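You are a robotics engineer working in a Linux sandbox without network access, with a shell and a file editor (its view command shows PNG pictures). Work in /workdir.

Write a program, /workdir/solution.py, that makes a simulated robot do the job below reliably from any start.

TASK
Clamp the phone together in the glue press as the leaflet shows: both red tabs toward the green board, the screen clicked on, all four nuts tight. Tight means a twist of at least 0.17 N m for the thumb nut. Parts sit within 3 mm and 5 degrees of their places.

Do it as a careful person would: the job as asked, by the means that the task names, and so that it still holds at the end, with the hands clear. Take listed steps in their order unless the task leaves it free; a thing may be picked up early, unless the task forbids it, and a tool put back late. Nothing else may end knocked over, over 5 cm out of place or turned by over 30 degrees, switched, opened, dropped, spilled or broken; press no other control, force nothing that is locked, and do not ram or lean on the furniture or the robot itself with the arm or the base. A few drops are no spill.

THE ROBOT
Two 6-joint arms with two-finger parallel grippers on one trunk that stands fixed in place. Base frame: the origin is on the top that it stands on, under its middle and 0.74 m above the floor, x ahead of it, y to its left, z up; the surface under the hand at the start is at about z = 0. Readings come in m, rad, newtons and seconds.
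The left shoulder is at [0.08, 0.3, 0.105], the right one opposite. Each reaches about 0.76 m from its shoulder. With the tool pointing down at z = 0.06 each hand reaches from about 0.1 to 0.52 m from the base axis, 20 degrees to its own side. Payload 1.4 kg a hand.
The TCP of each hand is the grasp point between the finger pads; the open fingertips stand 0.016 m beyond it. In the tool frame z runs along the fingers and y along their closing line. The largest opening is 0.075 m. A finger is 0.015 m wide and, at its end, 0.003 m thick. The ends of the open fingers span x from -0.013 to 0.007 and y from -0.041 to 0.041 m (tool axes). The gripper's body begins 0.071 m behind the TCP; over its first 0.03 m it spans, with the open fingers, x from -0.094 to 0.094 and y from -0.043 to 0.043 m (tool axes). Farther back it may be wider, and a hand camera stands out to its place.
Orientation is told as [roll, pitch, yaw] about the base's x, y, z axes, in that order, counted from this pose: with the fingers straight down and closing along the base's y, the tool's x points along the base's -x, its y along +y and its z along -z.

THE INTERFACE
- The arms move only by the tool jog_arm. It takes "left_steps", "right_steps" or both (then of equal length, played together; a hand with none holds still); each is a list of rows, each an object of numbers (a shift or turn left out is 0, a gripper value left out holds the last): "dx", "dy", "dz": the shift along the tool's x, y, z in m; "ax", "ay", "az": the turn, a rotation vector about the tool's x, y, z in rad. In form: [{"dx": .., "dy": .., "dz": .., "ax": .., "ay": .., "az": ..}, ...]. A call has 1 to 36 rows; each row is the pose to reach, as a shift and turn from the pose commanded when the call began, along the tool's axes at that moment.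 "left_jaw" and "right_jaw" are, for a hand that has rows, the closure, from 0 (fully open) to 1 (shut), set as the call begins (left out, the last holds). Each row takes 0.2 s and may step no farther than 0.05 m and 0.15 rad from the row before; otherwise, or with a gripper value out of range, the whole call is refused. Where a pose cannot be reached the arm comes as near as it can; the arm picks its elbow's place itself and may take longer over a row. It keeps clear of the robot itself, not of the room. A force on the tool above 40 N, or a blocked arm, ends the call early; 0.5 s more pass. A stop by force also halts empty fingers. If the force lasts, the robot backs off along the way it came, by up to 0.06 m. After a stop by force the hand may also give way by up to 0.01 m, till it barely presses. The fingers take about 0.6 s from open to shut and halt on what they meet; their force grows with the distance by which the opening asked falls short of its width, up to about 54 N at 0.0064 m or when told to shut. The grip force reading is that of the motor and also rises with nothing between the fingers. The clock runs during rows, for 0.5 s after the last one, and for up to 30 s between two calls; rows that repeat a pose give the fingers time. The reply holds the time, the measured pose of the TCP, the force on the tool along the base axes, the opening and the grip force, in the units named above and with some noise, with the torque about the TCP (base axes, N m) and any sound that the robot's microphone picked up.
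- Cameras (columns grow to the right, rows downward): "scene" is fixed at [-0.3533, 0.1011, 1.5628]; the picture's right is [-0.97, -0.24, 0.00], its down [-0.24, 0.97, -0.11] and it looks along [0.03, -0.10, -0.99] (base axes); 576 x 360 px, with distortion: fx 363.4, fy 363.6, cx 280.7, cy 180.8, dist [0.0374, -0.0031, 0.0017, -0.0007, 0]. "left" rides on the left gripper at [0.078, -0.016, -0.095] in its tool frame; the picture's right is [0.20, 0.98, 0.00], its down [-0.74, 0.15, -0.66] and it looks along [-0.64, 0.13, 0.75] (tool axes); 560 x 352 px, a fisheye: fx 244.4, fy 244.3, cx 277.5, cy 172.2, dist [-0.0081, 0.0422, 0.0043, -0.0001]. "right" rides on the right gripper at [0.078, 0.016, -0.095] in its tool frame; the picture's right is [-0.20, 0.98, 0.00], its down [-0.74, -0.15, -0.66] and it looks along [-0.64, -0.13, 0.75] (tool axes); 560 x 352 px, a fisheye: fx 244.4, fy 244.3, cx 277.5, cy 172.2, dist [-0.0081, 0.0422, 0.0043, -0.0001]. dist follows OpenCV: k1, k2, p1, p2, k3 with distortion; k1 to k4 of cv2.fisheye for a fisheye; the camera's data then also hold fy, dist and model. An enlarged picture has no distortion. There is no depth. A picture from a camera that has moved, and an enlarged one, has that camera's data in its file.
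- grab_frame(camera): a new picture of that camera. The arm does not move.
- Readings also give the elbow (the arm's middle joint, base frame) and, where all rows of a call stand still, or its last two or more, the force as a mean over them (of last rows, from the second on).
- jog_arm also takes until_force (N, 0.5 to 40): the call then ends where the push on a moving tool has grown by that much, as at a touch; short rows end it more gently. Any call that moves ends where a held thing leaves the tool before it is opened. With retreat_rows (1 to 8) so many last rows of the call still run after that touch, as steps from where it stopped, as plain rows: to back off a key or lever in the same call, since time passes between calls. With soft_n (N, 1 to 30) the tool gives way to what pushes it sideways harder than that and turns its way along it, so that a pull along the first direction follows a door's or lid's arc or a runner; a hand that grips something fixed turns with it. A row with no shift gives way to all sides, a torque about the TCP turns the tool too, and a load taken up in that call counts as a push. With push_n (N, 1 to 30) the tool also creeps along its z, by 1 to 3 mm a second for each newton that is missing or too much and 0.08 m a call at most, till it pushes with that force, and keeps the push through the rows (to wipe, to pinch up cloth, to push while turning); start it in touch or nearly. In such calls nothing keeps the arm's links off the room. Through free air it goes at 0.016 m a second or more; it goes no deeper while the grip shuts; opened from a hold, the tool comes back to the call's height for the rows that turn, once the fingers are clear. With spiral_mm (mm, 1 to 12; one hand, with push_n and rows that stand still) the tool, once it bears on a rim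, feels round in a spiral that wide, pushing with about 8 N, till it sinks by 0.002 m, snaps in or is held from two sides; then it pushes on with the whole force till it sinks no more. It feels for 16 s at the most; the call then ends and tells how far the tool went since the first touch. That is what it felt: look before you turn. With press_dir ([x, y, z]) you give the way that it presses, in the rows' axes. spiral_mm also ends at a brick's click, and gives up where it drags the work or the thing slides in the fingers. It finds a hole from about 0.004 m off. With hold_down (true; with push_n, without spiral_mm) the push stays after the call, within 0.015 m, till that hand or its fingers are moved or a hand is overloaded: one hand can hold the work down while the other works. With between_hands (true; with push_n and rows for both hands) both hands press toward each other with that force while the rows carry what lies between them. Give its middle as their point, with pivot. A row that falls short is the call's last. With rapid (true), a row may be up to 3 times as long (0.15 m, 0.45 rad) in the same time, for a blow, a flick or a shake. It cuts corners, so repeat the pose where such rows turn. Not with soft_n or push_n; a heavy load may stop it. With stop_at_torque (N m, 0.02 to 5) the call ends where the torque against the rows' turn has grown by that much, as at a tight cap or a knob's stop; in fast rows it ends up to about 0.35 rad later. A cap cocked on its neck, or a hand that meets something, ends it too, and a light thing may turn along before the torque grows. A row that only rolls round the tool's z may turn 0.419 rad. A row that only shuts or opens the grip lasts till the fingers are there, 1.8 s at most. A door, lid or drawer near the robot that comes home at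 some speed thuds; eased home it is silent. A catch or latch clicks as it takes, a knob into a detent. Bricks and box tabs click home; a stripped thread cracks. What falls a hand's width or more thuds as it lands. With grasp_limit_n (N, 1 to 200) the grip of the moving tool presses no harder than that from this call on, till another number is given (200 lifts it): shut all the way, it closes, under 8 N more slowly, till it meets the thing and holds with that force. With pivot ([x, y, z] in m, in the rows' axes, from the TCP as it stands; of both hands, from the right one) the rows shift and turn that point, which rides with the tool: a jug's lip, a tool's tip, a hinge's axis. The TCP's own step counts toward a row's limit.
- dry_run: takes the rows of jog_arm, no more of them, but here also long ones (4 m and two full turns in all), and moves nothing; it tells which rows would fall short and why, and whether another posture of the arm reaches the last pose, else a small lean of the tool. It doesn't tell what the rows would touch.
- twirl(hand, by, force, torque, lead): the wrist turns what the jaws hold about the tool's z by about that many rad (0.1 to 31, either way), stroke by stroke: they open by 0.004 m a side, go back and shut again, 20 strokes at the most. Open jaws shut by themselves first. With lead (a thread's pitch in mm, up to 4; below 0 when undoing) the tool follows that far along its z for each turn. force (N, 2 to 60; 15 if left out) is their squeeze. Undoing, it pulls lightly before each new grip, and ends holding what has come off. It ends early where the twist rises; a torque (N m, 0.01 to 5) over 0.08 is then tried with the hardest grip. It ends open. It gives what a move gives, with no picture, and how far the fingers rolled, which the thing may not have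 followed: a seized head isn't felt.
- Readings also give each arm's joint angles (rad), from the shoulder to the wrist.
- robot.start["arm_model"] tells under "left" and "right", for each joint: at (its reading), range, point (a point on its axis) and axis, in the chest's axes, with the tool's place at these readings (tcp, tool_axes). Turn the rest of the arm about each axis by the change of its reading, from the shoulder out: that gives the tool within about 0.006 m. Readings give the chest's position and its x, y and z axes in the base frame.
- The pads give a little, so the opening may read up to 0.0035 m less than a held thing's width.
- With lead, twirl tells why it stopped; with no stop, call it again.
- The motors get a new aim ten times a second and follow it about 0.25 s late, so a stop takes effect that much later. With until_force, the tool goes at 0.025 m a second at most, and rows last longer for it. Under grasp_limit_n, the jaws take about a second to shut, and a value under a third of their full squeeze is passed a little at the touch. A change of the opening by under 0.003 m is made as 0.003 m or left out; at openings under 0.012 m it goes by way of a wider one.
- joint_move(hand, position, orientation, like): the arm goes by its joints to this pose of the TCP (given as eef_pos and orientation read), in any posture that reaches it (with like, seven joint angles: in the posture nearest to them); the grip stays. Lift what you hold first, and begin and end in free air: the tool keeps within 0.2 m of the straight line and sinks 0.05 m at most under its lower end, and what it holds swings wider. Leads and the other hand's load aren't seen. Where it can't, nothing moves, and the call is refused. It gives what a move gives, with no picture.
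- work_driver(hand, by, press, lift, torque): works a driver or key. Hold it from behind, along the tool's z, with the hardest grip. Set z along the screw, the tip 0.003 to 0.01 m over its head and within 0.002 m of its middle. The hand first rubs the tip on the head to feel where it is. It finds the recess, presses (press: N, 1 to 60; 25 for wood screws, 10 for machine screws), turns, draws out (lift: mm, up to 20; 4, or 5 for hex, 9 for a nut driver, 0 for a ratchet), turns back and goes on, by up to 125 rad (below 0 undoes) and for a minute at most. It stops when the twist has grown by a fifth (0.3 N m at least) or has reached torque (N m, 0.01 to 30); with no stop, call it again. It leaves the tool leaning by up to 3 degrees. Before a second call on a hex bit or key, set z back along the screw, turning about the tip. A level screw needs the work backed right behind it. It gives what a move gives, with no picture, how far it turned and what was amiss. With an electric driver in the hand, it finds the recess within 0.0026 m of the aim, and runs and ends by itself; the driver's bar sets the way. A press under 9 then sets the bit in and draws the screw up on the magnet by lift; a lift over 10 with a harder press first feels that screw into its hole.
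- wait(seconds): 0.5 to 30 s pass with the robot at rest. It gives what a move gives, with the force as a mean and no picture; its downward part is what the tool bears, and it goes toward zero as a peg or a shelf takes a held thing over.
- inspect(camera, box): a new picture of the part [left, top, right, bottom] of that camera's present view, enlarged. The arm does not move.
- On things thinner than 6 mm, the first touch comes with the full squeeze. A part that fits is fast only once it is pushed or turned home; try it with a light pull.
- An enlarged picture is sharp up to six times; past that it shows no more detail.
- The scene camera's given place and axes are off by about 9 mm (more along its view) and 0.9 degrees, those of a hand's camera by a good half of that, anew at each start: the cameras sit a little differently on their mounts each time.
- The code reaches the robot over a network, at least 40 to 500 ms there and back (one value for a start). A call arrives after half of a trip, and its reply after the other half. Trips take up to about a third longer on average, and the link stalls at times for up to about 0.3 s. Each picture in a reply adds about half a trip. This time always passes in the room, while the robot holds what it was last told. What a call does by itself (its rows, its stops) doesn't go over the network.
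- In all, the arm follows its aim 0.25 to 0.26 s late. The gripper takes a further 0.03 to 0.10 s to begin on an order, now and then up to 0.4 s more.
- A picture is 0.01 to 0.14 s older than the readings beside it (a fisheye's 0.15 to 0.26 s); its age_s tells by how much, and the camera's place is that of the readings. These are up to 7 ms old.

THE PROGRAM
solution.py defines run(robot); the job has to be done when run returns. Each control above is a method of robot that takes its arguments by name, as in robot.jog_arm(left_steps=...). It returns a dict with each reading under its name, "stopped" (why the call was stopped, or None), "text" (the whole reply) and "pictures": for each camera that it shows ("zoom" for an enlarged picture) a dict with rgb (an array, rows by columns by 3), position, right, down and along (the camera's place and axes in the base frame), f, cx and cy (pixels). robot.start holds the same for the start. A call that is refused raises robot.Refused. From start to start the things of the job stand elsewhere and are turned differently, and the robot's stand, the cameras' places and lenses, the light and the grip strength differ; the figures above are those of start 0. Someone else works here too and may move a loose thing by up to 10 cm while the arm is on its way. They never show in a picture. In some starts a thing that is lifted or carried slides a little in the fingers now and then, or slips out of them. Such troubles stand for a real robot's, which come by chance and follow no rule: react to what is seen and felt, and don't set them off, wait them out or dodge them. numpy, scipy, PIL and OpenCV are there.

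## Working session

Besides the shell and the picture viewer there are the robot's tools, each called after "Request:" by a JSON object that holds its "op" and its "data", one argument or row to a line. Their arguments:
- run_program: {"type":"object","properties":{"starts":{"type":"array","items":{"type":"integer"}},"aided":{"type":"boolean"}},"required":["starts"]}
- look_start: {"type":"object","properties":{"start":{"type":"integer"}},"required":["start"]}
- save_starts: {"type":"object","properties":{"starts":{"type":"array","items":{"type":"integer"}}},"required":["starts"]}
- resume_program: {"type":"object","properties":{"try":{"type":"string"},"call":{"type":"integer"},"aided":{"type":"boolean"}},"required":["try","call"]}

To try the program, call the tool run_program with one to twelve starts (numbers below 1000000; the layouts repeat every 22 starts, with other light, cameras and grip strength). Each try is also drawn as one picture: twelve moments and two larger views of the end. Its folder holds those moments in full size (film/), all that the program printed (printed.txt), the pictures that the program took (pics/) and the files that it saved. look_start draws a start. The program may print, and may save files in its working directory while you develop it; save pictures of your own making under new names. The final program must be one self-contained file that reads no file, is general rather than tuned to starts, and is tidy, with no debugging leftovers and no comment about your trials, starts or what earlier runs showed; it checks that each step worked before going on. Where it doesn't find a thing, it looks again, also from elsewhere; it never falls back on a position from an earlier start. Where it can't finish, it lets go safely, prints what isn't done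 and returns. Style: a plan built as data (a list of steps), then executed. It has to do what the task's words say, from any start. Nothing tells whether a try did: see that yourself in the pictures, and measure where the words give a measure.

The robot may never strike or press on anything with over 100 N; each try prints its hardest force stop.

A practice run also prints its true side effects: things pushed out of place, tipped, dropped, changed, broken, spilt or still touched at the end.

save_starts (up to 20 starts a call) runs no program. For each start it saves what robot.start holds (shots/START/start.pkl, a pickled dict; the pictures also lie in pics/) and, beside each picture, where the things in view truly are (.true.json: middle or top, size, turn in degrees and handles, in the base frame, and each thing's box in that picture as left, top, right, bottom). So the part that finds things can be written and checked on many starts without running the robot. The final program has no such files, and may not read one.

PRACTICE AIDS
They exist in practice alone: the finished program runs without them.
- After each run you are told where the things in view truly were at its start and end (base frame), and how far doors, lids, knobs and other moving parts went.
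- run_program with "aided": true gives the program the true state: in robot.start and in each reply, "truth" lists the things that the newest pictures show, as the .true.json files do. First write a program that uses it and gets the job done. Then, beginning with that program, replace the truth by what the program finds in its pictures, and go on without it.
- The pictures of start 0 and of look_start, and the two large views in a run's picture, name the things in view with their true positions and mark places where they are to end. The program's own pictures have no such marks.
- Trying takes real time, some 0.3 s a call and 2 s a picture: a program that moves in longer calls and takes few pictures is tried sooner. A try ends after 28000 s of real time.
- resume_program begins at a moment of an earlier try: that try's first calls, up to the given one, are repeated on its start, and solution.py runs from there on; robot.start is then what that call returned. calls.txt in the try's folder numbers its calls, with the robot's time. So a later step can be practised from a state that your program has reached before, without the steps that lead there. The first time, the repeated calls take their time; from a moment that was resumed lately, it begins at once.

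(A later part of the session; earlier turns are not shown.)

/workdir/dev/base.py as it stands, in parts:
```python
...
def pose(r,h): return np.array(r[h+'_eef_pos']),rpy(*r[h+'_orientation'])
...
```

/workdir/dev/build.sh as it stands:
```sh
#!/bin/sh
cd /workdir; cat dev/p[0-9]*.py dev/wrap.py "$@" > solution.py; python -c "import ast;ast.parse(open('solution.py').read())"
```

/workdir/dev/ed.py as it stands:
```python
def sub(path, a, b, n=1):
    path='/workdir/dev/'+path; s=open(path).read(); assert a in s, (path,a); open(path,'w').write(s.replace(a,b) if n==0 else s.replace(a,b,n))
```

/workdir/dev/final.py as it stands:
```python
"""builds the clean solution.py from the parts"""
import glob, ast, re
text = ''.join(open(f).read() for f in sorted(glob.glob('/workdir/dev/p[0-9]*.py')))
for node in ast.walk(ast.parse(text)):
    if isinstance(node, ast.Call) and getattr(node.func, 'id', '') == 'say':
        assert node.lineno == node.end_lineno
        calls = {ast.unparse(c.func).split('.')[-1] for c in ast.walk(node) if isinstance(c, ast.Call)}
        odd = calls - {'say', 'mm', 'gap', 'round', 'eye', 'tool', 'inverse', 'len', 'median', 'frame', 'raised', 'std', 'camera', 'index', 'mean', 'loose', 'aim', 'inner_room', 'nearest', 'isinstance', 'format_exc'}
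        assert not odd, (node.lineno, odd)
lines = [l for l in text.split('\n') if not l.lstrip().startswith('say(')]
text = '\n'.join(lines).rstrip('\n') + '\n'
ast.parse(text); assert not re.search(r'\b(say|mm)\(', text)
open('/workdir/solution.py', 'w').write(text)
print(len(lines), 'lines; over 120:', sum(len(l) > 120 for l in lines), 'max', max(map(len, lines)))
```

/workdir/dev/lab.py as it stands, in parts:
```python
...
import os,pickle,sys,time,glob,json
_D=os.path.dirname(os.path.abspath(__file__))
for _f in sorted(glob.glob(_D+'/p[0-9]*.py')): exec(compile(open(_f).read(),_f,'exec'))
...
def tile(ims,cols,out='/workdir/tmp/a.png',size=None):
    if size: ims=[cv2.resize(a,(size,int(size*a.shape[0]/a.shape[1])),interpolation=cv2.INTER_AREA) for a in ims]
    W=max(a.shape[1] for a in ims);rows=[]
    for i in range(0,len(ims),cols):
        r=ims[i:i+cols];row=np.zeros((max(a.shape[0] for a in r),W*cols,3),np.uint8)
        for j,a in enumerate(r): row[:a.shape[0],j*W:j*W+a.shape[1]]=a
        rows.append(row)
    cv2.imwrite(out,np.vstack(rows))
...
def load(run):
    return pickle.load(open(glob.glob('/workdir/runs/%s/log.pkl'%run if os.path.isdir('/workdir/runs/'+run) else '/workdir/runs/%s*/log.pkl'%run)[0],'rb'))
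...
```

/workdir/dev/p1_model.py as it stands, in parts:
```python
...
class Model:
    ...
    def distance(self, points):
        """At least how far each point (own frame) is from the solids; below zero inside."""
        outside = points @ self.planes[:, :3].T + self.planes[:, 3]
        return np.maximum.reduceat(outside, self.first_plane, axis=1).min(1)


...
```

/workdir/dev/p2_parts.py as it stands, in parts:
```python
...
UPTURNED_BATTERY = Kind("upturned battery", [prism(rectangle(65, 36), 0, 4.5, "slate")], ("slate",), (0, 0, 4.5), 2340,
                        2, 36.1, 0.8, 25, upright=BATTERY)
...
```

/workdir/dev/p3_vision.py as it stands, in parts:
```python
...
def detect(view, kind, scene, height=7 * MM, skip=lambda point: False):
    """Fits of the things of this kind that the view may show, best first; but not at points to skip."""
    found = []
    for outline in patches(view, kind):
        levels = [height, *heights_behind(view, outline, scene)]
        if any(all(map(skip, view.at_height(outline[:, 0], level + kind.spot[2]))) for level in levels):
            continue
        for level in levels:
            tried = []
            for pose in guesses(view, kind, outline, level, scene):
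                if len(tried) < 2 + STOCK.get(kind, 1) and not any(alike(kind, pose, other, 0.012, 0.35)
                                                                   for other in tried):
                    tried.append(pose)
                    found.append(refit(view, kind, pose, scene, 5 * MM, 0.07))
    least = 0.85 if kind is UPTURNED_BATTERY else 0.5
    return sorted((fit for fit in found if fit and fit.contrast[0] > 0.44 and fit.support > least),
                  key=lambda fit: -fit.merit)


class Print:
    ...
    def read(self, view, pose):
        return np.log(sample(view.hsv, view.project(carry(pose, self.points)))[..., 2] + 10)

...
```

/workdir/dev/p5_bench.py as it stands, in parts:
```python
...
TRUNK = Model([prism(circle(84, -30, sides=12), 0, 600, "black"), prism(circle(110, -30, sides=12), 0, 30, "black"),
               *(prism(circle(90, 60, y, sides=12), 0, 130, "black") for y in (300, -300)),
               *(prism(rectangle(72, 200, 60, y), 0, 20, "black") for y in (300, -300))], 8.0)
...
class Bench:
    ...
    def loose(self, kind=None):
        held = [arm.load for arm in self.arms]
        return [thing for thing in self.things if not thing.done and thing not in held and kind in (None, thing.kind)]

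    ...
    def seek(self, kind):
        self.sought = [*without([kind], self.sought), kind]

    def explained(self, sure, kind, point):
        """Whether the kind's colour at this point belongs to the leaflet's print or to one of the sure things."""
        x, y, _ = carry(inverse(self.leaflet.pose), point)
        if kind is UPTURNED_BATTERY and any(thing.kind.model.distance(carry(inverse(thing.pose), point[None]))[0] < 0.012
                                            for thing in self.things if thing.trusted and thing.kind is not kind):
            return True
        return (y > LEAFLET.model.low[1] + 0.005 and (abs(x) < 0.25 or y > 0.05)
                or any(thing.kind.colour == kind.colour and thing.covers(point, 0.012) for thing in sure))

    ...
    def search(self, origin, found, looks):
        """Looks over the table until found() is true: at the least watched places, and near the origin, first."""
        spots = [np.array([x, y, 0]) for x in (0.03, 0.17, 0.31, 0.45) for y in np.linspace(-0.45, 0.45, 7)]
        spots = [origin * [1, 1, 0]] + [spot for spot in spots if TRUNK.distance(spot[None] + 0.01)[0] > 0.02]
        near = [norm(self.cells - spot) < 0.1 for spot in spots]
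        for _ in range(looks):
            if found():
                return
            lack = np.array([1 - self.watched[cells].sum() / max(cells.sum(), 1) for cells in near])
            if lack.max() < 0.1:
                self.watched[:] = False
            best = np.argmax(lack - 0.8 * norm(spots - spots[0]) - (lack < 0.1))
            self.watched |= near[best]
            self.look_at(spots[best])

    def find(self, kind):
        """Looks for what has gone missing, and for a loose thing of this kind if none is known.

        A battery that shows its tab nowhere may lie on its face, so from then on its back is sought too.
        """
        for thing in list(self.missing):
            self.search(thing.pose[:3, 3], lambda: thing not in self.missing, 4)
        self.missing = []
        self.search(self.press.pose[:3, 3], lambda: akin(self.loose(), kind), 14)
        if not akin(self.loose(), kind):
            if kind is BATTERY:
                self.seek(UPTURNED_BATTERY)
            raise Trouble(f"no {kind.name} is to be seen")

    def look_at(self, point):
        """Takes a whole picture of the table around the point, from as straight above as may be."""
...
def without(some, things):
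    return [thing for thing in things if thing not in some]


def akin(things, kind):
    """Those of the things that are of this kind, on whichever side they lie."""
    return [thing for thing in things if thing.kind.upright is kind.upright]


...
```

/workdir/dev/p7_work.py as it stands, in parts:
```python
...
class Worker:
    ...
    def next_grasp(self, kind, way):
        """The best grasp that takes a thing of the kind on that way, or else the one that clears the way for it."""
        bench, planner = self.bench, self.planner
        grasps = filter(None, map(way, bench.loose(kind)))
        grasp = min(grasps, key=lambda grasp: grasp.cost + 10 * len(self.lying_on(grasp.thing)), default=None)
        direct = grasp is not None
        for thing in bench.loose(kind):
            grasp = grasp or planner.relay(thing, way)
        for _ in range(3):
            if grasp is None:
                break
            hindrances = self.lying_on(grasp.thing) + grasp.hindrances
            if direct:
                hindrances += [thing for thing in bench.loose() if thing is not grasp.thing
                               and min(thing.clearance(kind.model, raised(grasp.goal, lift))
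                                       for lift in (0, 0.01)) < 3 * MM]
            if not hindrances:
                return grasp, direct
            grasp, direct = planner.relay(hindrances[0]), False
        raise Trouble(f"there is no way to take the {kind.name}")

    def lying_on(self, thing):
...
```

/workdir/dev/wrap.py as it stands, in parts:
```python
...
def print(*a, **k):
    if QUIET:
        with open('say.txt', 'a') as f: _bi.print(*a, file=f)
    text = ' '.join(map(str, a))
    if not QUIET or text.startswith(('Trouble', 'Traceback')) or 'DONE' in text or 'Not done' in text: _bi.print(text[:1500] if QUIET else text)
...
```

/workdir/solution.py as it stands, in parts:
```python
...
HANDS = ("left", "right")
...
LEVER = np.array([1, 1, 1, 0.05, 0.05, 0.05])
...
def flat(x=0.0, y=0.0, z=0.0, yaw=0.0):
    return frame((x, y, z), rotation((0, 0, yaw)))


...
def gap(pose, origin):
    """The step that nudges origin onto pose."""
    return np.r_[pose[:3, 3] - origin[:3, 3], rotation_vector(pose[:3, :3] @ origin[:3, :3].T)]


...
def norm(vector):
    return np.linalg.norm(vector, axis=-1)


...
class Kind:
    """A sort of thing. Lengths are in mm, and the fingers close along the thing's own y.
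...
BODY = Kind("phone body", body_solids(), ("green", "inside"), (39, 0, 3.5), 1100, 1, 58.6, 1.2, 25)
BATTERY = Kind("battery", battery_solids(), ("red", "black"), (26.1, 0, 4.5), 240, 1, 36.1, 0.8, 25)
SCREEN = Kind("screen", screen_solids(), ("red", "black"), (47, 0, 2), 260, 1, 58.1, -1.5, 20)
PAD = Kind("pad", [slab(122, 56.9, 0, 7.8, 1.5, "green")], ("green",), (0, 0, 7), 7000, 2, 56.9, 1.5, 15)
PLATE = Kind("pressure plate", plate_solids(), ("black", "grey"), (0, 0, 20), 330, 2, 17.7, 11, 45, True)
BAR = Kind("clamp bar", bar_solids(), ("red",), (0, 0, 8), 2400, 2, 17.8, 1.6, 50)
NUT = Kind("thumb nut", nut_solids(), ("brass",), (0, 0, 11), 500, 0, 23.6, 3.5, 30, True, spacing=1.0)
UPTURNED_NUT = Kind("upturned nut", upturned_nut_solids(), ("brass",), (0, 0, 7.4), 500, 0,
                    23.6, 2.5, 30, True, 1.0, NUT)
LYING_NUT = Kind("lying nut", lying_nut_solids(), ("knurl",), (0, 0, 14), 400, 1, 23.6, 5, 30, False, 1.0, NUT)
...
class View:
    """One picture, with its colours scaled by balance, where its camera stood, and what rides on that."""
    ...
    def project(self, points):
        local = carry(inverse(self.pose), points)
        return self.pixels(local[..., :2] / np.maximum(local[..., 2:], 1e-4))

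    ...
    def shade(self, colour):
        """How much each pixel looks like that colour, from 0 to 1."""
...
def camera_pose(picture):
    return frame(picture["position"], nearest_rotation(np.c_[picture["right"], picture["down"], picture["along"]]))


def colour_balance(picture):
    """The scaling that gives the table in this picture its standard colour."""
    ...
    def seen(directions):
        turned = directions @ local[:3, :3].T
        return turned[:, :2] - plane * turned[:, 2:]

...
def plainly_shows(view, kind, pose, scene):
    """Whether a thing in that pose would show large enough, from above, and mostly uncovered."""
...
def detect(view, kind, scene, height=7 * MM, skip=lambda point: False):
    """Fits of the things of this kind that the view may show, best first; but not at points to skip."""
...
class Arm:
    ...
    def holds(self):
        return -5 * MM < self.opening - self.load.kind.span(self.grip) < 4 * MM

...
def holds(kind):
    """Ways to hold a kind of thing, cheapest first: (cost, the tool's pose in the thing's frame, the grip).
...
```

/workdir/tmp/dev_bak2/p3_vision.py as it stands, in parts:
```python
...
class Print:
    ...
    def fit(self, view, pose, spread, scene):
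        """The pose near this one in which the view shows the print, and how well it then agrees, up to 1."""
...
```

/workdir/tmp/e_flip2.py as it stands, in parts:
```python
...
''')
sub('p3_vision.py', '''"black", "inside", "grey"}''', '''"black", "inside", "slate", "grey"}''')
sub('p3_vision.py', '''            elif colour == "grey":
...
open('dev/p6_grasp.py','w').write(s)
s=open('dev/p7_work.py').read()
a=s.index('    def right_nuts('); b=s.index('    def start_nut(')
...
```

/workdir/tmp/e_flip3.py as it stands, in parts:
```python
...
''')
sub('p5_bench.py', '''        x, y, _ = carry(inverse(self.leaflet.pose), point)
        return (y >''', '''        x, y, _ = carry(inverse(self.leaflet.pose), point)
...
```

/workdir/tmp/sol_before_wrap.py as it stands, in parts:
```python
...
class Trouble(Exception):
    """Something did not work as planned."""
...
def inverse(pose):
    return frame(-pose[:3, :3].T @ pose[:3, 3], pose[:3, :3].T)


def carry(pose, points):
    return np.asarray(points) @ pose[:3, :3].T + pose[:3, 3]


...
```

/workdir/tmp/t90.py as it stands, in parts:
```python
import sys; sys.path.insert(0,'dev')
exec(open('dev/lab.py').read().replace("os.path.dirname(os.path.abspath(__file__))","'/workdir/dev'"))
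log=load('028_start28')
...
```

```bash
cd /workdir && cat > tmp/e_flip4.py <<'E'
from ed import sub
sub('p3_vision.py', '''    least = 0.85 if kind is UPTURNED_BATTERY else 0.5
    return sorted((fit for fit in found if fit and fit.contrast[0] > 0.44 and fit.support > least),
                  key=lambda fit: -fit.merit)
''', '''    if kind is UPTURNED_BATTERY:  # Much else is plain and dark, so it has to show clearly.
        found = [fit for fit in found if fit and fit.support > 0.85 and fit.merit > 20]
    return sorted((fit for fit in found if fit and fit.contrast[0] > 0.44), key=lambda fit: -fit.merit)
''')
sub('p7_work.py', '''        raise Trouble(f"there is no way to take the {kind.name}")
''', '''        bench.things = without([thing for thing in bench.loose(kind) if not thing.trusted], bench.things)
        raise Trouble(f"there is no way to take the {kind.name}")
''')
sub('p5_bench.py', '''        if kind is UPTURNED_BATTERY and any(thing.kind.model.distance(carry(inverse(thing.pose), point[None]))[0] < 0.012
                                            for thing in self.things if thing.trusted and thing.kind is not kind):
            return True
        return (y >''', '''        others = [thing for thing in self.things if kind is UPTURNED_BATTERY and thing.trusted and thing.kind is not kind]
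        return (y >''')
E
sed -i '$d' tmp/e_flip4.py; python - <<'E'
s=open('/workdir/tmp/e_flip4.py').read(); s=s[:s.index("sub('p5_bench.py'")]; open('/workdir/tmp/e_flip4.py','w').write(s)
E
PYTHONPATH=dev python tmp/e_flip4.py; grep -n "def explained" -A10 dev/p5_bench.py; grep -n "    def distance" -A8 dev/p1_model.py
```

```text
375:    def explained(self, sure, kind, point):
376-        """Whether the kind's colour at this point belongs to the leaflet's print or to one of the sure things."""
377-        x, y, _ = carry(inverse(self.leaflet.pose), point)
378-        if kind is UPTURNED_BATTERY and any(thing.kind.model.distance(carry(inverse(thing.pose), point[None]))[0] < 0.012
379-                                            for thing in self.things if thing.trusted and thing.kind is not kind):
380-            return True
381-        return (y > LEAFLET.model.low[1] + 0.005 and (abs(x) < 0.25 or y > 0.05)
382-                or any(thing.kind.colour == kind.colour and thing.covers(point, 0.012) for thing in sure))
383-
384-    def map_table(self, view):
385-        pixels = view.project(self.cells)
73:    def distance(self, points):
74-        """At least how far each point (own frame) is from the solids; below zero inside."""
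75-        outside = points @ self.planes[:, :3].T + self.planes[:, 3]
76-        return np.maximum.reduceat(outside, self.first_plane, axis=1).min(1)
77-
78-
79-def clearance(first, first_pose, second, second_pose):
80-    """About how far two models are apart, up to 0.08 m; below zero where they overlap."""
81-    least = 0.08
```

```bash
cd /workdir && cat > tmp/e_flip5.py <<'E'
from ed import sub
sub('p5_bench.py', '''        x, y, _ = carry(inverse(self.leaflet.pose), point)
        if kind is UPTURNED_BATTERY and any(thing.kind.model.distance(carry(inverse(thing.pose), point[None]))[0] < 0.012
                                            for thing in self.things if thing.trusted and thing.kind is not kind):
            return True
        return (y >''', '''        if kind is UPTURNED_BATTERY and any(thing.kind.model.distance(carry(inverse(thing.pose), point[None])) < 0.012
                                            for thing in self.things if thing.trusted and thing.kind is not kind):
            return True
        x, y, _ = carry(inverse(self.leaflet.pose), point)
        return (y >''')
E
PYTHONPATH=dev python tmp/e_flip5.py; python dev/final.py && python tmp/undef.py solution.py && diff tmp/final_v2.py solution.py; cp solution.py tmp/final_v3.py; sed -i 's/tries=4/tries=6/' tmp/fliptest.py; dev/build.sh tmp/fliptest.py
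```

```text
2484 lines; over 120: 0 max 120
undefined set()
unused set()
unknown attrs set()
unread attrs set()
365a366,367
> UPTURNED_BATTERY = Kind("upturned battery", [prism(rectangle(65, 36), 0, 4.5, "slate")], ("slate",), (0, 0, 4.5), 2340,
>                         2, 36.1, 0.8, 25, upright=BATTERY)
396c398
< SHADES = {*HUES, "knurl", "black", "inside", "grey"}
---
> SHADES = {*HUES, "knurl", "black", "inside", "slate", "grey"}
465a468,469
>             elif colour == "slate":
>                 shade = ramp(value, 150, 120) * ramp(saturation * value / np.maximum(value, 65), 0.2, 0.14)
779a784,785
>     if kind is UPTURNED_BATTERY:  # Much else is plain and dark, so it has to show clearly.
>         found = [fit for fit in found if fit and fit.support > 0.85 and fit.merit > 20]
1503c1509
<                 self.sought = [*STOCK, LYING_NUT]
---
>                 self.seek(LYING_NUT)
1505a1512,1514
>     def seek(self, kind):
>         self.sought = [*without([kind], self.sought), kind]
> 
1507a1517,1519
>         if kind is UPTURNED_BATTERY and any(thing.kind.model.distance(carry(inverse(thing.pose), point[None])) < 0.012
>                                             for thing in self.things if thing.trusted and thing.kind is not kind):
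>             return True
1535c1547,1550
<         """Looks for what has gone missing, and for a loose thing of this kind if none is known."""
---
>         """Looks for what has gone missing, and for a loose thing of this kind if none is known.
> 
>         A battery that shows its tab nowhere may lie on its face, so from then on its back is sought too.
>         """
1540a1556,1557
>             if kind is BATTERY:
>                 self.seek(UPTURNED_BATTERY)
1609c1626,1628
< STEEPEST = 38
---
> # In degrees: how far the hand leans at most to take a thing, and how far a battery is turned so that it falls over.
> STEEPEST, OVERTURN = 38, 104
> END_HOLD = 26 * MM
1620a1640
>     slides += (END_HOLD, -END_HOLD) if kind is UPTURNED_BATTERY else ()
1631c1651,1652
<         if clearance(hand_model(round(span / MM) + 10), tool(roll), kind.model, np.eye(4)) > SNUG:
---
>         if (abs(slide) < (kind.length + kind.width - span) / 2
>                 and clearance(hand_model(round(span / MM) + 10), tool(roll), kind.model, np.eye(4)) > SNUG):
1687a1709
>         reach = 0.16 if tool[2, 2] < -0.6 else 0.3
1689c1711
<                   if other is not thing and norm(other.pose[:3, 3] - tool[:3, 3]) < other.kind.model.radius + 0.16]
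---
>                   if other is not thing and norm(other.pose[:3, 3] - tool[:3, 3]) < other.kind.model.radius + reach]
1748c1770
<         """A Grasp that sets a tumbled nut down so steeply that it falls a quarter turn toward upright, or None.
---
>         """A Grasp that sets a tumbled thing down so steeply that it falls onto another side, or None.
1750c1772,1773
<         The hand leans one way to take it, and as far the other way to let it go.
---
>         The hand leans one way to take it, and the other way to let it go. A nut falls a quarter turn
>         toward upright. The battery is held by one end, stood on the other, and falls right over.
1752c1775
<         takes = []
---
>         takes, overturn = [], thing.kind is UPTURNED_BATTERY
1755,1757c1778,1783
<             if abs(hold[2, 1]) < 0.01 and (-lean[0] if thing.kind.symmetry else norm(lean)) > 0.99:
<                 take = self.taking(arm, thing, thing.pose, hold)
<                 takes += [(self.handicap(arm, thing, hold), arm, hold, grip, take)] if take else []
---
>             if (abs(hold[2, 1]) < 0.01 and (-lean[0] if thing.kind.symmetry else norm(lean)) > 0.99
>                     and (not overturn or hold[0, 3] > END_HOLD)):
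>                 for twin in self.turns(thing.kind, np.eye(4)) if overturn else [np.eye(4)]:
>                     take = self.taking(arm, thing, thing.pose, twin @ hold)
>                     cost = self.handicap(arm, thing, twin @ hold) + 3 * (overturn and hold[2, 0] < 0)
>                     takes += [(cost, arm, twin @ hold, grip @ twin, take)] if take else []
1760c1786
<             tipped = frame(axes=rotation((0, -2 * np.radians(STEEPEST), 0))) @ facing
---
>             tipped = frame(axes=rotation((0, -np.radians(OVERTURN if overturn else 2 * STEEPEST), 0))) @ facing
1763c1789,1793
<             spots = (pose for spot in self.free_spots(thing, 0.04) for pose in self.turns(thing.kind, spot))
---
>             if overturn:
>                 lowest = carry(tipped @ hold, hand_model(round(WIDEST / MM)).corners)[:, 2].min()
>                 tipped = flat(0.024, 0, max(0, 0.016 - lowest)) @ tipped
>             spots = (pose for spot in self.free_spots(thing, 0.025 if overturn else 0.04)
>                      for pose in self.turns(thing.kind, spot))
1945a1976
>         bench.things = without([thing for thing in bench.loose(kind) if not thing.trusted], bench.things)
2142a2174,2187
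>     def set_upright(self, kind):
>         """Tips the loose things of this kind that have tumbled, until they lie the right way up."""
>         bench = self.bench
>         for _ in range(5):
>             bench.find(kind)
>             tumbled = without(bench.loose(kind), akin(bench.loose(), kind))
>             if not tumbled:
>                 return
>             grasp = self.fetch(tumbled[0].kind, self.planner.tipping)
>             self.set_aside(grasp.arm, grasp.goal)
>             bench.miss(grasp.thing)
>             bench.sought = without([UPTURNED_BATTERY], bench.sought)
>         raise Trouble(f"the {kind.name} does not stay the right way up")
> 
2143a2189
>         self.set_upright(seat.kind)
2221,2233d2266
<     def right_nuts(self):
<         """Tips loose nuts that have tumbled, a quarter turn at a time, until they stand on their feet."""
<         bench = self.bench
<         for _ in range(5):
<             bench.find(NUT)
<             tumbled = bench.loose(LYING_NUT) + bench.loose(UPTURNED_NUT)
<             if not tumbled:
<                 return
<             grasp = self.fetch(tumbled[0].kind, self.planner.tipping)
<             self.set_aside(grasp.arm, grasp.goal)
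<             bench.miss(grasp.thing)
<         raise Trouble("a nut does not stay on its foot")
< 
2236c2269
<         self.right_nuts()
---
>         self.set_upright(NUT)
```

Request:
{"op": "run_program", "data": {
  "starts": [25,36,40,66,57,62],
  "aided": true
}}

```text
start 25: the program ran to its end; ended at 786 s after 281 calls; force stops 0; side effects: none; picture: runs/035_start25/film.png
truly, at the start (base frame, m): end stop middle [0.391, 0.469, 0.013], turned -110.0 degrees; end stop middle [0.435, 0.106, 0.013], turned 173.0 degrees; open phone body middle [0.183, 0.324, 0.015], turned -97.0 degrees; slim battery middle [0.346, 0.192, 0.01], turned -163.0 degrees; press pad middle [0.139, -0.092, 0.016], turned -114.0 degrees; pressure plate middle [0.197, -0.216, 0.019], turned 78.0 degrees; clamp bar middle [0.29, -0.158, 0.017], turned -24.0 degrees; clamp bar middle [0.336, -0.178, 0.017], turned -24.0 degrees; replacement screen middle [0.278, 0.313, 0.013], turned -97.0 degrees; thumb nut middle [0.464, 0.22, 0.007], turned -168.0 degrees; thumb nut middle [0.411, -0.234, 0.007], turned -173.0 degrees; parts rest middle [0.275, 0.313, 0.006], turned -97.0 degrees; leaflet middle [0.608, 0.129, 0.133], turned -91.0 degrees; parts rest middle [0.233, -0.134, 0.006], turned -114.0 degrees; scrap tray middle [0.37, 0.61, 0.012], turned -90.0 degrees; cracked lcd middle [0.24, 0.62, 0.015], turned -90.0 degrees
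truly, at the end (base frame, m): end stop middle [0.265, 0.043, 0.025], turned -91.0 degrees; end stop middle [0.265, 0.177, 0.025], turned 91.0 degrees; open phone body middle [0.265, 0.11, 0.023], turned -90.0 degrees; slim battery middle [0.264, 0.121, 0.024], turned -90.0 degrees; press pad middle [0.139, -0.092, 0.016], turned -114.0 degrees; pressure plate middle [0.197, -0.216, 0.019], turned 78.0 degrees; clamp bar middle [0.29, -0.158, 0.017], turned -24.0 degrees; clamp bar middle [0.336, -0.178, 0.017], turned -24.0 degrees; replacement screen middle [0.278, 0.313, 0.013], turned -97.0 degrees; thumb nut middle [0.181, 0.035, 0.007], turned -155.0 degrees; thumb nut middle [0.464, 0.22, 0.007], turned -168.0 degrees; thumb nut middle [0.127, 0.124, 0.007], turned -157.0 degrees; thumb nut middle [0.411, -0.234, 0.007], turned -173.0 degrees; cracked lcd middle [0.24, 0.62, 0.015], turned -90.0 degrees; parts rest middle [0.275, 0.313, 0.006], turned -97.0 degrees; scrap tray middle [0.37, 0.61, 0.012], turned -90.0 degrees
Trouble: the phone body is not in the fingers.
Trouble: no battery is to be seen.
[#281 t=786 r=1258] DONE cpu 272

start 36: the program ran to its end; ended at 656 s after 224 calls; force stops 0; side effects: none; picture: runs/035_start36/film.png
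truly, at the start (base frame, m): end stop middle [0.36, 0.143, 0.013], turned 81.0 degrees; end stop middle [0.379, 0.004, 0.013], turned 174.0 degrees; open phone body middle [0.243, 0.264, 0.015], turned -92.0 degrees; slim battery middle [0.172, 0.088, 0.008], turned -124.0 degrees; press pad middle [0.202, -0.258, 0.016], turned -89.0 degrees; pressure plate middle [0.283, -0.301, 0.022], turned -88.0 degrees; clamp bar middle [0.367, -0.255, 0.017], turned 1.0 degrees; clamp bar middle [0.417, -0.254, 0.017], turned 1.0 degrees; replacement screen middle [0.339, 0.26, 0.013], turned -92.0 degrees; thumb nut middle [0.266, 0.154, 0.007], turned -47.0 degrees; thumb nut middle [0.375, 0.083, 0.007], turned -79.0 degrees; thumb nut middle [0.356, -0.135, 0.007], turned -168.0 degrees; parts rest middle [0.336, 0.26, 0.006], turned -92.0 degrees; parts rest middle [0.305, -0.256, 0.006], turned -89.0 degrees; scrap tray middle [0.37, 0.51, 0.012], turned -90.0 degrees; cracked lcd middle [0.24, 0.52, 0.015], turned -90.0 degrees
truly, at the end (base frame, m): end stop middle [0.265, 0.077, 0.025], turned 90.0 degrees; end stop middle [0.265, -0.056, 0.025], turned -90.0 degrees; open phone body middle [0.266, 0.011, 0.023], turned -90.0 degrees; slim battery middle [0.265, 0.022, 0.024], turned -90.0 degrees; press pad middle [0.202, -0.258, 0.016], turned -89.0 degrees; pressure plate middle [0.283, -0.301, 0.022], turned -88.0 degrees; clamp bar middle [0.367, -0.255, 0.017], turned 1.0 degrees; clamp bar middle [0.417, -0.254, 0.017], turned 1.0 degrees; replacement screen middle [0.339, 0.26, 0.013], turned -92.0 degrees; thumb nut middle [0.266, 0.154, 0.007], turned -47.0 degrees; thumb nut middle [0.375, 0.083, 0.007], turned -79.0 degrees; thumb nut middle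 [0.356, -0.135, 0.007], turned -168.0 degrees; thumb nut middle [0.039, -0.091, 0.007], turned -156.0 degrees; scrap tray middle [0.37, 0.51, 0.012], turned -90.0 degrees; handset back cover middle [0.255, 0.71, 0.038], turned -90.0 degrees; parts rest middle [0.305, -0.256, 0.006], turned -89.0 degrees
Trouble: the end stop is not where it was.
Trouble: no battery is to be seen.
[#224 t=655 r=1102] DONE cpu 226

start 40: the program ran to its end; ended at 786 s after 278 calls; force stops 0; side effects: none; picture: runs/035_start40/film.png
truly, at the start (base frame, m): end stop middle [0.421, 0.075, 0.013], turned -173.0 degrees; end stop middle [0.417, -0.154, 0.013], turned -13.0 degrees; open phone body middle [0.158, 0.118, 0.015], turned -65.0 degrees; slim battery middle [0.274, 0.198, 0.016], turned 7.0 degrees; press pad middle [0.236, -0.362, 0.016], turned -64.0 degrees; pressure plate middle [0.319, -0.321, 0.025], turned -64.0 degrees; clamp bar middle [0.384, -0.289, 0.017], turned 26.0 degrees; clamp bar middle [0.429, -0.267, 0.017], turned 26.0 degrees; replacement screen middle [0.245, 0.159, 0.013], turned -65.0 degrees; thumb nut middle [0.168, -0.06, 0.007], turned 141.0 degrees; thumb nut middle [0.276, 0.029, 0.007], turned 128.0 degrees; thumb nut middle [0.368, 0.028, 0.007], turned -112.0 degrees; thumb nut middle [0.404, -0.052, 0.007], turned 173.0 degrees; parts rest middle [0.328, -0.317, 0.006], turned -64.0 degrees; scrap tray middle [0.37, 0.41, 0.012], turned -90.0 degrees; cracked lcd middle [0.24, 0.42, 0.015], turned -90.0 degrees
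truly, at the end (base frame, m): end stop middle [0.265, -0.023, 0.025], turned 90.0 degrees; end stop middle [0.265, -0.157, 0.025], turned -90.0 degrees; open phone body middle [0.266, -0.09, 0.023], turned -90.0 degrees; slim battery middle [0.266, -0.08, 0.024], turned -90.0 degrees; press pad middle [0.236, -0.362, 0.016], turned -64.0 degrees; pressure plate middle [0.319, -0.321, 0.025], turned -64.0 degrees; clamp bar middle [0.384, -0.289, 0.017], turned 26.0 degrees; clamp bar middle [0.429, -0.267, 0.017], turned 26.0 degrees; replacement screen middle [0.246, 0.16, 0.013], turned -64.0 degrees; thumb nut middle [0.168, -0.06, 0.007], turned 141.0 degrees; thumb nut middle [0.276, 0.029, 0.007], turned 128.0 degrees; thumb nut middle [0.368, 0.028, 0.007], turned -112.0 degrees; thumb nut middle [0.404, -0.052, 0.007], turned 173.0 degrees; cracked lcd middle [0.24, 0.42, 0.015], turned -90.0 degrees; handset back cover middle [0.255, 0.61, 0.038], turned -90.0 degrees; scrap tray middle [0.37, 0.41, 0.012], turned -90.0 degrees
Trouble: no battery is to be seen.
Trouble: no battery is to be seen.
Trouble: the fingers did not get down beside the battery.
[#278 t=786 r=1302] DONE cpu 291

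start 66: the program ran to its end; ended at 989 s after 371 calls; force stops 0; side effects: none; picture: runs/035_start66/film.png
truly, at the start (base frame, m): end stop middle [0.433, -0.056, 0.013], turned 12.0 degrees; end stop middle [0.349, -0.11, 0.013], turned 180.0 degrees; open phone body middle [0.238, 0.121, 0.015], turned -91.0 degrees; slim battery middle [0.11, -0.015, 0.002], turned 87.0 degrees; press pad middle [0.247, -0.312, 0.016], turned -85.0 degrees; pressure plate middle [0.347, -0.294, 0.025], turned 83.0 degrees; clamp bar middle [0.411, -0.298, 0.017], turned 5.0 degrees; clamp bar middle [0.461, -0.293, 0.017], turned 5.0 degrees; replacement screen middle [0.334, 0.12, 0.013], turned -91.0 degrees; thumb nut middle [0.179, 0.006, 0.007], turned -65.0 degrees; thumb nut middle [0.089, 0.181, 0.007], turned 2.0 degrees; thumb nut middle [0.239, 0.024, 0.007], turned 79.0 degrees; thumb nut middle [0.151, -0.137, 0.007], turned 92.0 degrees; parts rest middle [0.349, -0.303, 0.006], turned -85.0 degrees; scrap tray middle [0.37, 0.41, 0.012], turned -90.0 degrees; parts rest middle [0.331, 0.12, 0.006], turned -91.0 degrees
truly, at the end (base frame, m): end stop middle [0.265, -0.157, 0.025], turned -90.0 degrees; end stop middle [0.265, -0.023, 0.025], turned 91.0 degrees; open phone body middle [0.265, -0.091, 0.023], turned -90.0 degrees; slim battery middle [0.265, -0.08, 0.024], turned -90.0 degrees; press pad middle [0.247, -0.312, 0.016], turned -85.0 degrees; pressure plate middle [0.347, -0.294, 0.025], turned 83.0 degrees; clamp bar middle [0.411, -0.298, 0.017], turned 5.0 degrees; clamp bar middle [0.461, -0.293, 0.017], turned 5.0 degrees; replacement screen middle [0.334, 0.12, 0.013], turned -91.0 degrees; thumb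 nut middle [0.179, 0.006, 0.007], turned -65.0 degrees; thumb nut middle [0.089, 0.181, 0.007], turned 2.0 degrees; thumb nut middle [0.239, 0.024, 0.007], turned 79.0 degrees; thumb nut middle [0.151, -0.137, 0.007], turned 92.0 degrees; handset back cover middle [0.255, 0.61, 0.038], turned -90.0 degrees; handset chassis middle [0.255, 0.61, 0.028], turned -90.0 degrees; scrap tray middle [0.37, 0.41, 0.012], turned -90.0 degrees
Trouble: the end stop is not where it was.
Trouble: the upturned battery lies a little off.
Trouble: no battery is to be seen.
Trouble: the battery does not sit in its place.
Trouble: the battery does not sit in its place.
Trouble: the battery does not sit in its place.
[#371 t=989 r=1626] DONE cpu 377

start 57: the program ran to its end; ended at 847 s after 316 calls; force stops 0; side effects: none; picture: runs/035_start57/film.png
truly, at the start (base frame, m): end stop middle [0.37, 0.109, 0.013], turned -45.0 degrees; end stop middle [0.396, -0.029, 0.013], turned 91.0 degrees; open phone body middle [0.239, 0.339, 0.015], turned -104.0 degrees; slim battery middle [0.414, 0.336, 0.011], turned -44.0 degrees; press pad middle [0.195, -0.208, 0.016], turned -93.0 degrees; pressure plate middle [0.184, 0.002, 0.021], turned 102.0 degrees; clamp bar middle [0.36, -0.216, 0.017], turned -3.0 degrees; clamp bar middle [0.41, -0.218, 0.017], turned -3.0 degrees; replacement screen middle [0.332, 0.317, 0.013], turned -104.0 degrees; thumb nut middle [0.133, 0.144, 0.007], turned 13.0 degrees; thumb nut middle [0.243, -0.1, 0.007], turned 0.0 degrees; thumb nut middle [0.42, 0.216, 0.007], turned -131.0 degrees; thumb nut middle [0.448, 0.097, 0.007], turned 170.0 degrees; parts rest middle [0.329, 0.318, 0.006], turned -104.0 degrees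; parts rest middle [0.298, -0.213, 0.006], turned -93.0 degrees; scrap tray middle [0.37, 0.56, 0.012], turned -90.0 degrees
truly, at the end (base frame, m): end stop middle [0.265, -0.006, 0.025], turned -90.0 degrees; end stop middle [0.265, 0.127, 0.025], turned 90.0 degrees; open phone body middle [0.264, 0.061, 0.023], turned -90.0 degrees; slim battery middle [0.401, 0.078, 0.002], turned -113.0 degrees; press pad middle [0.195, -0.208, 0.016], turned -93.0 degrees; pressure plate middle [0.184, 0.002, 0.021], turned 102.0 degrees; clamp bar middle [0.36, -0.216, 0.017], turned -3.0 degrees; clamp bar middle [0.41, -0.218, 0.017], turned -3.0 degrees; replacement screen middle [0.332, 0.317, 0.013], turned -104.0 degrees; thumb nut middle [0.133, 0.144, 0.007], turned 13.0 degrees; thumb nut middle [0.243, -0.1, 0.007], turned 0.0 degrees; thumb nut middle [0.42, 0.216, 0.007], turned -131.0 degrees; thumb nut middle [0.45, 0.097, 0.007], turned 169.0 degrees; cracked lcd middle [0.24, 0.57, 0.015], turned -90.0 degrees; parts rest middle [0.24, 0.57, 0.006], turned -90.0 degrees; scrap tray middle [0.37, 0.56, 0.012], turned -90.0 degrees
Trouble: no battery is to be seen.
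Trouble: no battery is to be seen.
Trouble: no battery is to be seen.
Trouble: no battery is to be seen.
Trouble: no battery is to be seen.
Trouble: no battery is to be seen.
[#316 t=847 r=1385] Not done: lay the battery in, its tab toward the board cpu 386

start 62: the program ran to its end; ended at 653 s after 232 calls; force stops 0; side effects: none; picture: runs/035_start62/film.png
truly, at the start (base frame, m): end stop middle [0.421, 0.075, 0.013], turned -173.0 degrees; end stop middle [0.417, -0.154, 0.013], turned -13.0 degrees; open phone body middle [0.158, 0.118, 0.015], turned -65.0 degrees; slim battery middle [0.274, 0.198, 0.016], turned 7.0 degrees; press pad middle [0.236, -0.362, 0.016], turned -64.0 degrees; pressure plate middle [0.319, -0.321, 0.025], turned -64.0 degrees; clamp bar middle [0.384, -0.289, 0.017], turned 26.0 degrees; clamp bar middle [0.429, -0.267, 0.017], turned 26.0 degrees; replacement screen middle [0.245, 0.159, 0.013], turned -65.0 degrees; thumb nut middle [0.276, 0.029, 0.007], turned 128.0 degrees; thumb nut middle [0.368, 0.028, 0.007], turned -112.0 degrees; thumb nut middle [0.404, -0.052, 0.007], turned 173.0 degrees; parts rest middle [0.328, -0.317, 0.006], turned -64.0 degrees; scrap tray middle [0.37, 0.41, 0.012], turned -90.0 degrees; cracked lcd middle [0.24, 0.42, 0.015], turned -90.0 degrees; parts rest middle [0.24, 0.42, 0.006], turned -90.0 degrees
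truly, at the end (base frame, m): end stop middle [0.265, -0.023, 0.025], turned 90.0 degrees; end stop middle [0.265, -0.157, 0.025], turned -90.0 degrees; open phone body middle [0.264, -0.091, 0.023], turned -90.0 degrees; slim battery middle [0.264, -0.081, 0.024], turned -90.0 degrees; press pad middle [0.236, -0.362, 0.016], turned -64.0 degrees; pressure plate middle [0.319, -0.321, 0.025], turned -64.0 degrees; clamp bar middle [0.384, -0.289, 0.017], turned 26.0 degrees; clamp bar middle [0.429, -0.267, 0.017], turned 26.0 degrees; replacement screen middle [0.247, 0.158, 0.013], turned -65.0 degrees; thumb nut middle [0.168, -0.06, 0.007], turned 141.0 degrees; thumb nut middle [0.276, 0.029, 0.007], turned 128.0 degrees; thumb nut middle [0.368, 0.028, 0.007], turned -112.0 degrees; thumb nut middle [0.404, -0.052, 0.007], turned 173.0 degrees; cracked lcd middle [0.24, 0.42, 0.015], turned -90.0 degrees; parts rest middle [0.24, 0.42, 0.006], turned -90.0 degrees; scrap tray middle [0.37, 0.41, 0.012], turned -90.0 degrees
Trouble: no battery is to be seen.
[#232 t=653 r=1075] DONE cpu 217
```

```bash
cd /workdir && cp tmp/final_v2.py solution.py; sed -n '/===== lay the battery/,$p' runs/035_start66/say.txt | grep -E "Trouble|plan |print|seat |settled|lowered|load " | cut -c1-150 | tail -42; cat > tmp/t98.py <<'E'
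import sys,glob,json,cv2,numpy as np,time
exec(open('dev/lab.py').read().replace('__file__','"/workdir/dev/lab.py"'))
K=UPTURNED_BATTERY; run=sys.argv[1]
def pic(f):
    d=json.load(open(f[:-4]+'.json')); d['rgb']=cv2.imread(f)[...,::-1].copy(); return d
bal={h:colour_balance(pic('runs/%s/pics/000_%s.png'%(run,h))) for h in HANDS}
L=[];seen=[]
for f in sorted(glob.glob('runs/%s/pics/*.png'%run)):
    n,h=f.split('/')[-1][:-4].split('_')
    if h not in HANDS or int(n)<int(sys.argv[2]): continue
    p=pic(f); v=View(p,camera_pose(p),bal[h]); T=flat(*map(float,sys.argv[3:5]),0,np.radians(float(sys.argv[5])))
    if not plainly_shows(v,K,T,[]) or any(norm(gap(v.pose,s)*LEVER)<0.005 for s in seen): continue
    seen.append(v.pose); K2=Kind('x',K.model.solids,K.colours,(0,0,4.5),2340,2)
    fits=[x for x in detect(v,K2,[]) if norm(x.pose[:2,3]-T[:2,3])<0.05]
    c=v.project(T[:3,3]).astype(int); x0,y0=np.clip(c-80,0,[400,192])
    im=np.clip(v.image[y0:y0+160,x0:x0+160,::-1]*1.2,0,255).astype(np.uint8).copy()
    m=np.dstack([v.shade('slate')]*3)[y0:y0+160,x0:x0+160]*255
    cv2.putText(im,n+h[0]+(' %.2f %d'%(fits[0].support,fits[0].merit) if fits else ' -'),(2,12),0,.45,(0,255,255),1)
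    L.append(np.hstack([im,m.astype(np.uint8)]))
tile(L[:20],5)
print(len(L))
E
grep -n OVERTURNED runs/035_start57/say.txt; python tmp/t98.py 035_start57 150 0.401 0.078 -113
```

```text
[#259 t=733 r=1281]   settled [-0.7   0.22  0.18  0.23  0.14 -0.03]
[#261 t=733 r=1285]   print 0.88 1.0 [ 0.43  0.62  0.8   0.91 -0.41 -0.64]
[#261 t=733 r=1285]   load 0 1.0 40 [ 2.65  0.38 -0.41 -0.34  1.15  0.86]
[#263 t=739 r=1292]   lowered 0.0 [-0.21 -0.29  1.81  0.1  -0.03  0.07] [-2.8, 4.2, 0.1]
[#271 t=755 r=1313]   print 0.89 1.0 [ 0.41 -0.96 -1.8   0.69 -1.24  0.22]
[#271 t=755 r=1313]   seat battery 1.0 40 [ 0.94 -1.66  1.92  0.1  -1.5   0.31]
Trouble: the battery does not sit in its place.
[#275 t=760 r=1329] plan left battery direct cost 2.80 hold [-2.5   0.   17.39  0.   -9.    0.  ] open 0.0431
[#279 t=783 r=1356]   print 0.96 1.0 [ 0.24 -0.73 -0.81 -0.04 -0.61  0.2 ]
[#286 t=792 r=1371]   print 0.9 1.0 [ 0.19  1.46  1.45  1.04 -0.44  0.13]
[#286 t=792 r=1371]   load 1 1.0 50 [ 0.38  0.12  0.8  -0.27  0.35 -0.29]
[#289 t=805 r=1385]   settled [ 0.38  0.84 -0.13  0.03 -0.12 -0.01]
[#291 t=805 r=1390]   print 0.9 1.0 [ 0.16 -0.52 -0.37  0.33 -0.47  0.21]
[#291 t=805 r=1390]   load 0 1.0 40 [ 0.42  0.12  0.77 -0.33  0.64 -0.25]
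[#294 t=818 r=1403]   settled [-0.4  -0.4   0.02  0.32 -0.06  0.17]
[#296 t=818 r=1407]   print 0.9 1.0 [ 0.19 -0.55 -0.37  0.43 -0.51  0.17]
[#296 t=818 r=1407]   load 0 1.0 40 [ 0.4   0.11  0.76 -0.34  0.64 -0.2 ]
[#298 t=824 r=1413]   lowered 0.0 [-1.07  0.54  2.25  0.06 -0.11  0.11] [-2.3, 3.5, 4.3]
[#306 t=840 r=1433]   print 0.89 1.0 [ 0.57  0.31  0.57  1.72  3.28 -1.33]
[#306 t=840 r=1433]   seat battery 1.0 40 [-1.65  0.1   2.13  1.59  3.54 -0.09]
Trouble: the battery does not sit in its place.
[#311 t=847 r=1447] plan left battery direct cost 2.72 hold [-2.5   0.   17.39  0.   -9.    0.  ] open 0.0431
[#315 t=866 r=1467]   print 0.96 1.0 [ 0.15 -0.2  -0.07  0.83 -0.41  0.12]
[#322 t=875 r=1479]   print 0.9 1.0 [ 0.28 -0.56 -0.43  0.3  -0.51 -0.06]
[#322 t=875 r=1479]   load 0 1.0 40 [-0.34  0.1   0.28 -0.4   0.11  0.28]
[#325 t=888 r=1493]   settled [ 0.25  1.25 -0.16  0.1   0.13 -0.08]
[#327 t=888 r=1498]   print 0.9 1.0 [ 0.29 -0.62 -0.45  0.37 -0.63 -0.03]
[#327 t=888 r=1498]   load 0 1.0 40 [-0.38  0.12  0.29 -0.5   0.09  0.24]
[#328 t=892 r=1501]   lowered 0.0 [ 0.29 -0.46  1.59  0.    0.07  0.01] [-0.6, 0.3, 4.3]
[#336 t=908 r=1523]   print 0.88 1.0 [ 0.32 -0.87 -1.44  0.46 -1.01  0.26]
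[#336 t=908 r=1523]   seat battery 1.0 40 [ 0.73 -0.87  2.11 -0.19 -1.26  0.47]
Trouble: the battery does not sit in its place.
[#341 t=914 r=1539] plan left battery direct cost 2.75 hold [-2.5   0.   17.39  0.   -9.    0.  ] open 0.0431
[#347 t=937 r=1567]   print 0.96 1.0 [ 0.23 -0.65 -0.74  0.02 -0.59  0.17]
[#355 t=947 r=1580]   print 0.9 1.0 [ 0.13 -0.11 -0.    0.48 -0.46  0.14]
[#355 t=947 r=1580]   load 0 1.0 40 [ 0.2   0.11 -0.71 -0.4  -0.16 -0.2 ]
[#358 t=960 r=1592]   settled [ 0.43  0.76  1.37 -0.11 -0.    0.01]
[#360 t=960 r=1597]   print 0.9 1.0 [ 0.17 -0.09  0.07  0.64 -0.54  0.12]
[#360 t=960 r=1597]   load 0 1.0 40 [ 0.19  0.12 -0.71 -0.4  -0.16 -0.19]
[#361 t=965 r=1602]   lowered 0.0 [ 0.66  1.07  0.92  0.19 -0.15 -0.1 ] [-1.2, 0.8, 3.5]
[#369 t=980 r=1620]   print 0.89 1.0 [ 0.28 -0.42 -0.3   2.05 -0.86  0.15]
[#369 t=980 r=1620]   seat battery 1.0 40 [ 1.13  0.44  0.97  1.92 -1.09 -0.01]
93:[#124 t=320 r=577] OVERTURNED [0.7, -0.4, -1.1]
5
```

View /workdir/tmp/a.png

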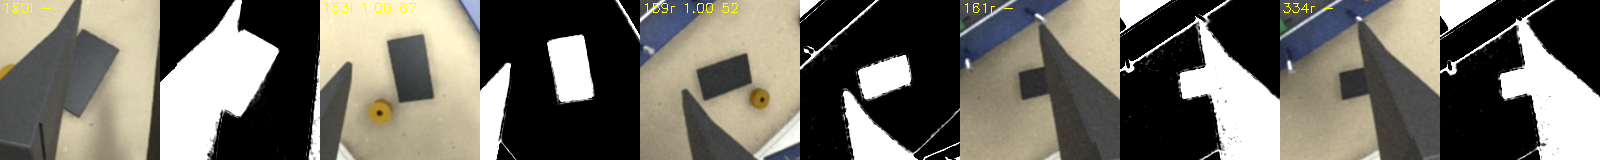

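```bash
cd /workdir && cat > tmp/e_flip6.py <<'E'
from ed import sub
sub('p5_bench.py', '''        spots = [np.array([x, y, 0]) for x in (0.03, 0.17, 0.31, 0.45) for y in np.linspace(-0.45, 0.45, 7)]
        spots = [origin * [1, 1, 0]] + [spot for spot in spots if TRUNK.distance(spot[None] + 0.01)[0] > 0.02]
''', '''        spots = [origin * [1, 1, 0], *SPOTS]
''')
sub('p5_bench.py', '''MAST = ''', '''# The places of the table that a search looks at.
SPOTS = [np.array([x, y, 0]) for x in (0.03, 0.17, 0.31, 0.45) for y in np.linspace(-0.45, 0.45, 7)
         if TRUNK.distance(np.array([[x, y, 0]]) + 0.01)[0] > 0.02]
MAST = ''')
sub('p5_bench.py', '''        A battery that shows its tab nowhere may lie on its face, so from then on its back is sought too.
''', '''        If a quick search fails, it looks at each place in turn, and for the battery's back as well as its tab.
''')
sub('p5_bench.py', '''        if not akin(self.loose(), kind):
            if kind is BATTERY:
                self.seek(UPTURNED_BATTERY)
            raise Trouble(f"no {kind.name} is to be seen")
''', '''        spots = sorted(SPOTS, key=lambda spot: norm(spot - self.press.pose[:3, 3]))
        while not akin(self.loose(), kind):
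            if not spots:
                raise Trouble(f"no {kind.name} is to be seen")
            if kind is BATTERY:
                self.seek(UPTURNED_BATTERY)
            self.look_at(spots.pop(0) + (random.uniform(-0.03, 0.03), random.uniform(-0.03, 0.03), 0))
''')
E
PYTHONPATH=dev python tmp/e_flip6.py; grep -n "random" dev/p*.py; python dev/final.py && python tmp/undef.py solution.py && cp solution.py tmp/final_v3.py && python - <<'E'
import importlib.util,numpy as np
def load(p):
    s=importlib.util.spec_from_file_location('m',p); m=importlib.util.module_from_spec(s); s.loader.exec_module(m); return m
a,b=load('/workdir/tmp/final_v2.py'),load('/workdir/tmp/final_v3.py')
print(len(b.SPOTS))
for k in 'STOP BODY BATTERY SCREEN PAD PLATE BAR NUT UPTURNED_NUT LYING_NUT'.split():
    ha,hb=a.holds(getattr(a,k)),b.holds(getattr(b,k)); print(k,len(ha),len(hb),all(np.allclose(x[1],y[1]) for x,y in zip(ha,hb)),end='; ')
E
sed -i 's/tries=6/tries=5/' tmp/fliptest.py; dev/build.sh tmp/fliptest.py
```

```text
dev/p0_geom.py:10:import random
dev/p5_bench.py:423:            self.look_at(spots.pop(0) + (random.uniform(-0.03, 0.03), random.uniform(-0.03, 0.03), 0))
dev/p5_bench.py:431:                                     + 0.03 * norm(joints - arm.joints) + 0.04 * random.random()), **arm.jaw(WIDEST))
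2489 lines; over 120: 0 max 120
undefined set()
unused set()
unknown attrs set()
unread attrs set()
25
STOP 178 178 True; BODY 90 90 True; BATTERY 180 180 True; SCREEN 90 90 True; PAD 90 90 True; PLATE 432 432 True; BAR 270 270 True; NUT 432 432 True; UPTURNED_NUT 432 432 True; LYING_NUT 108 108 True; 
```

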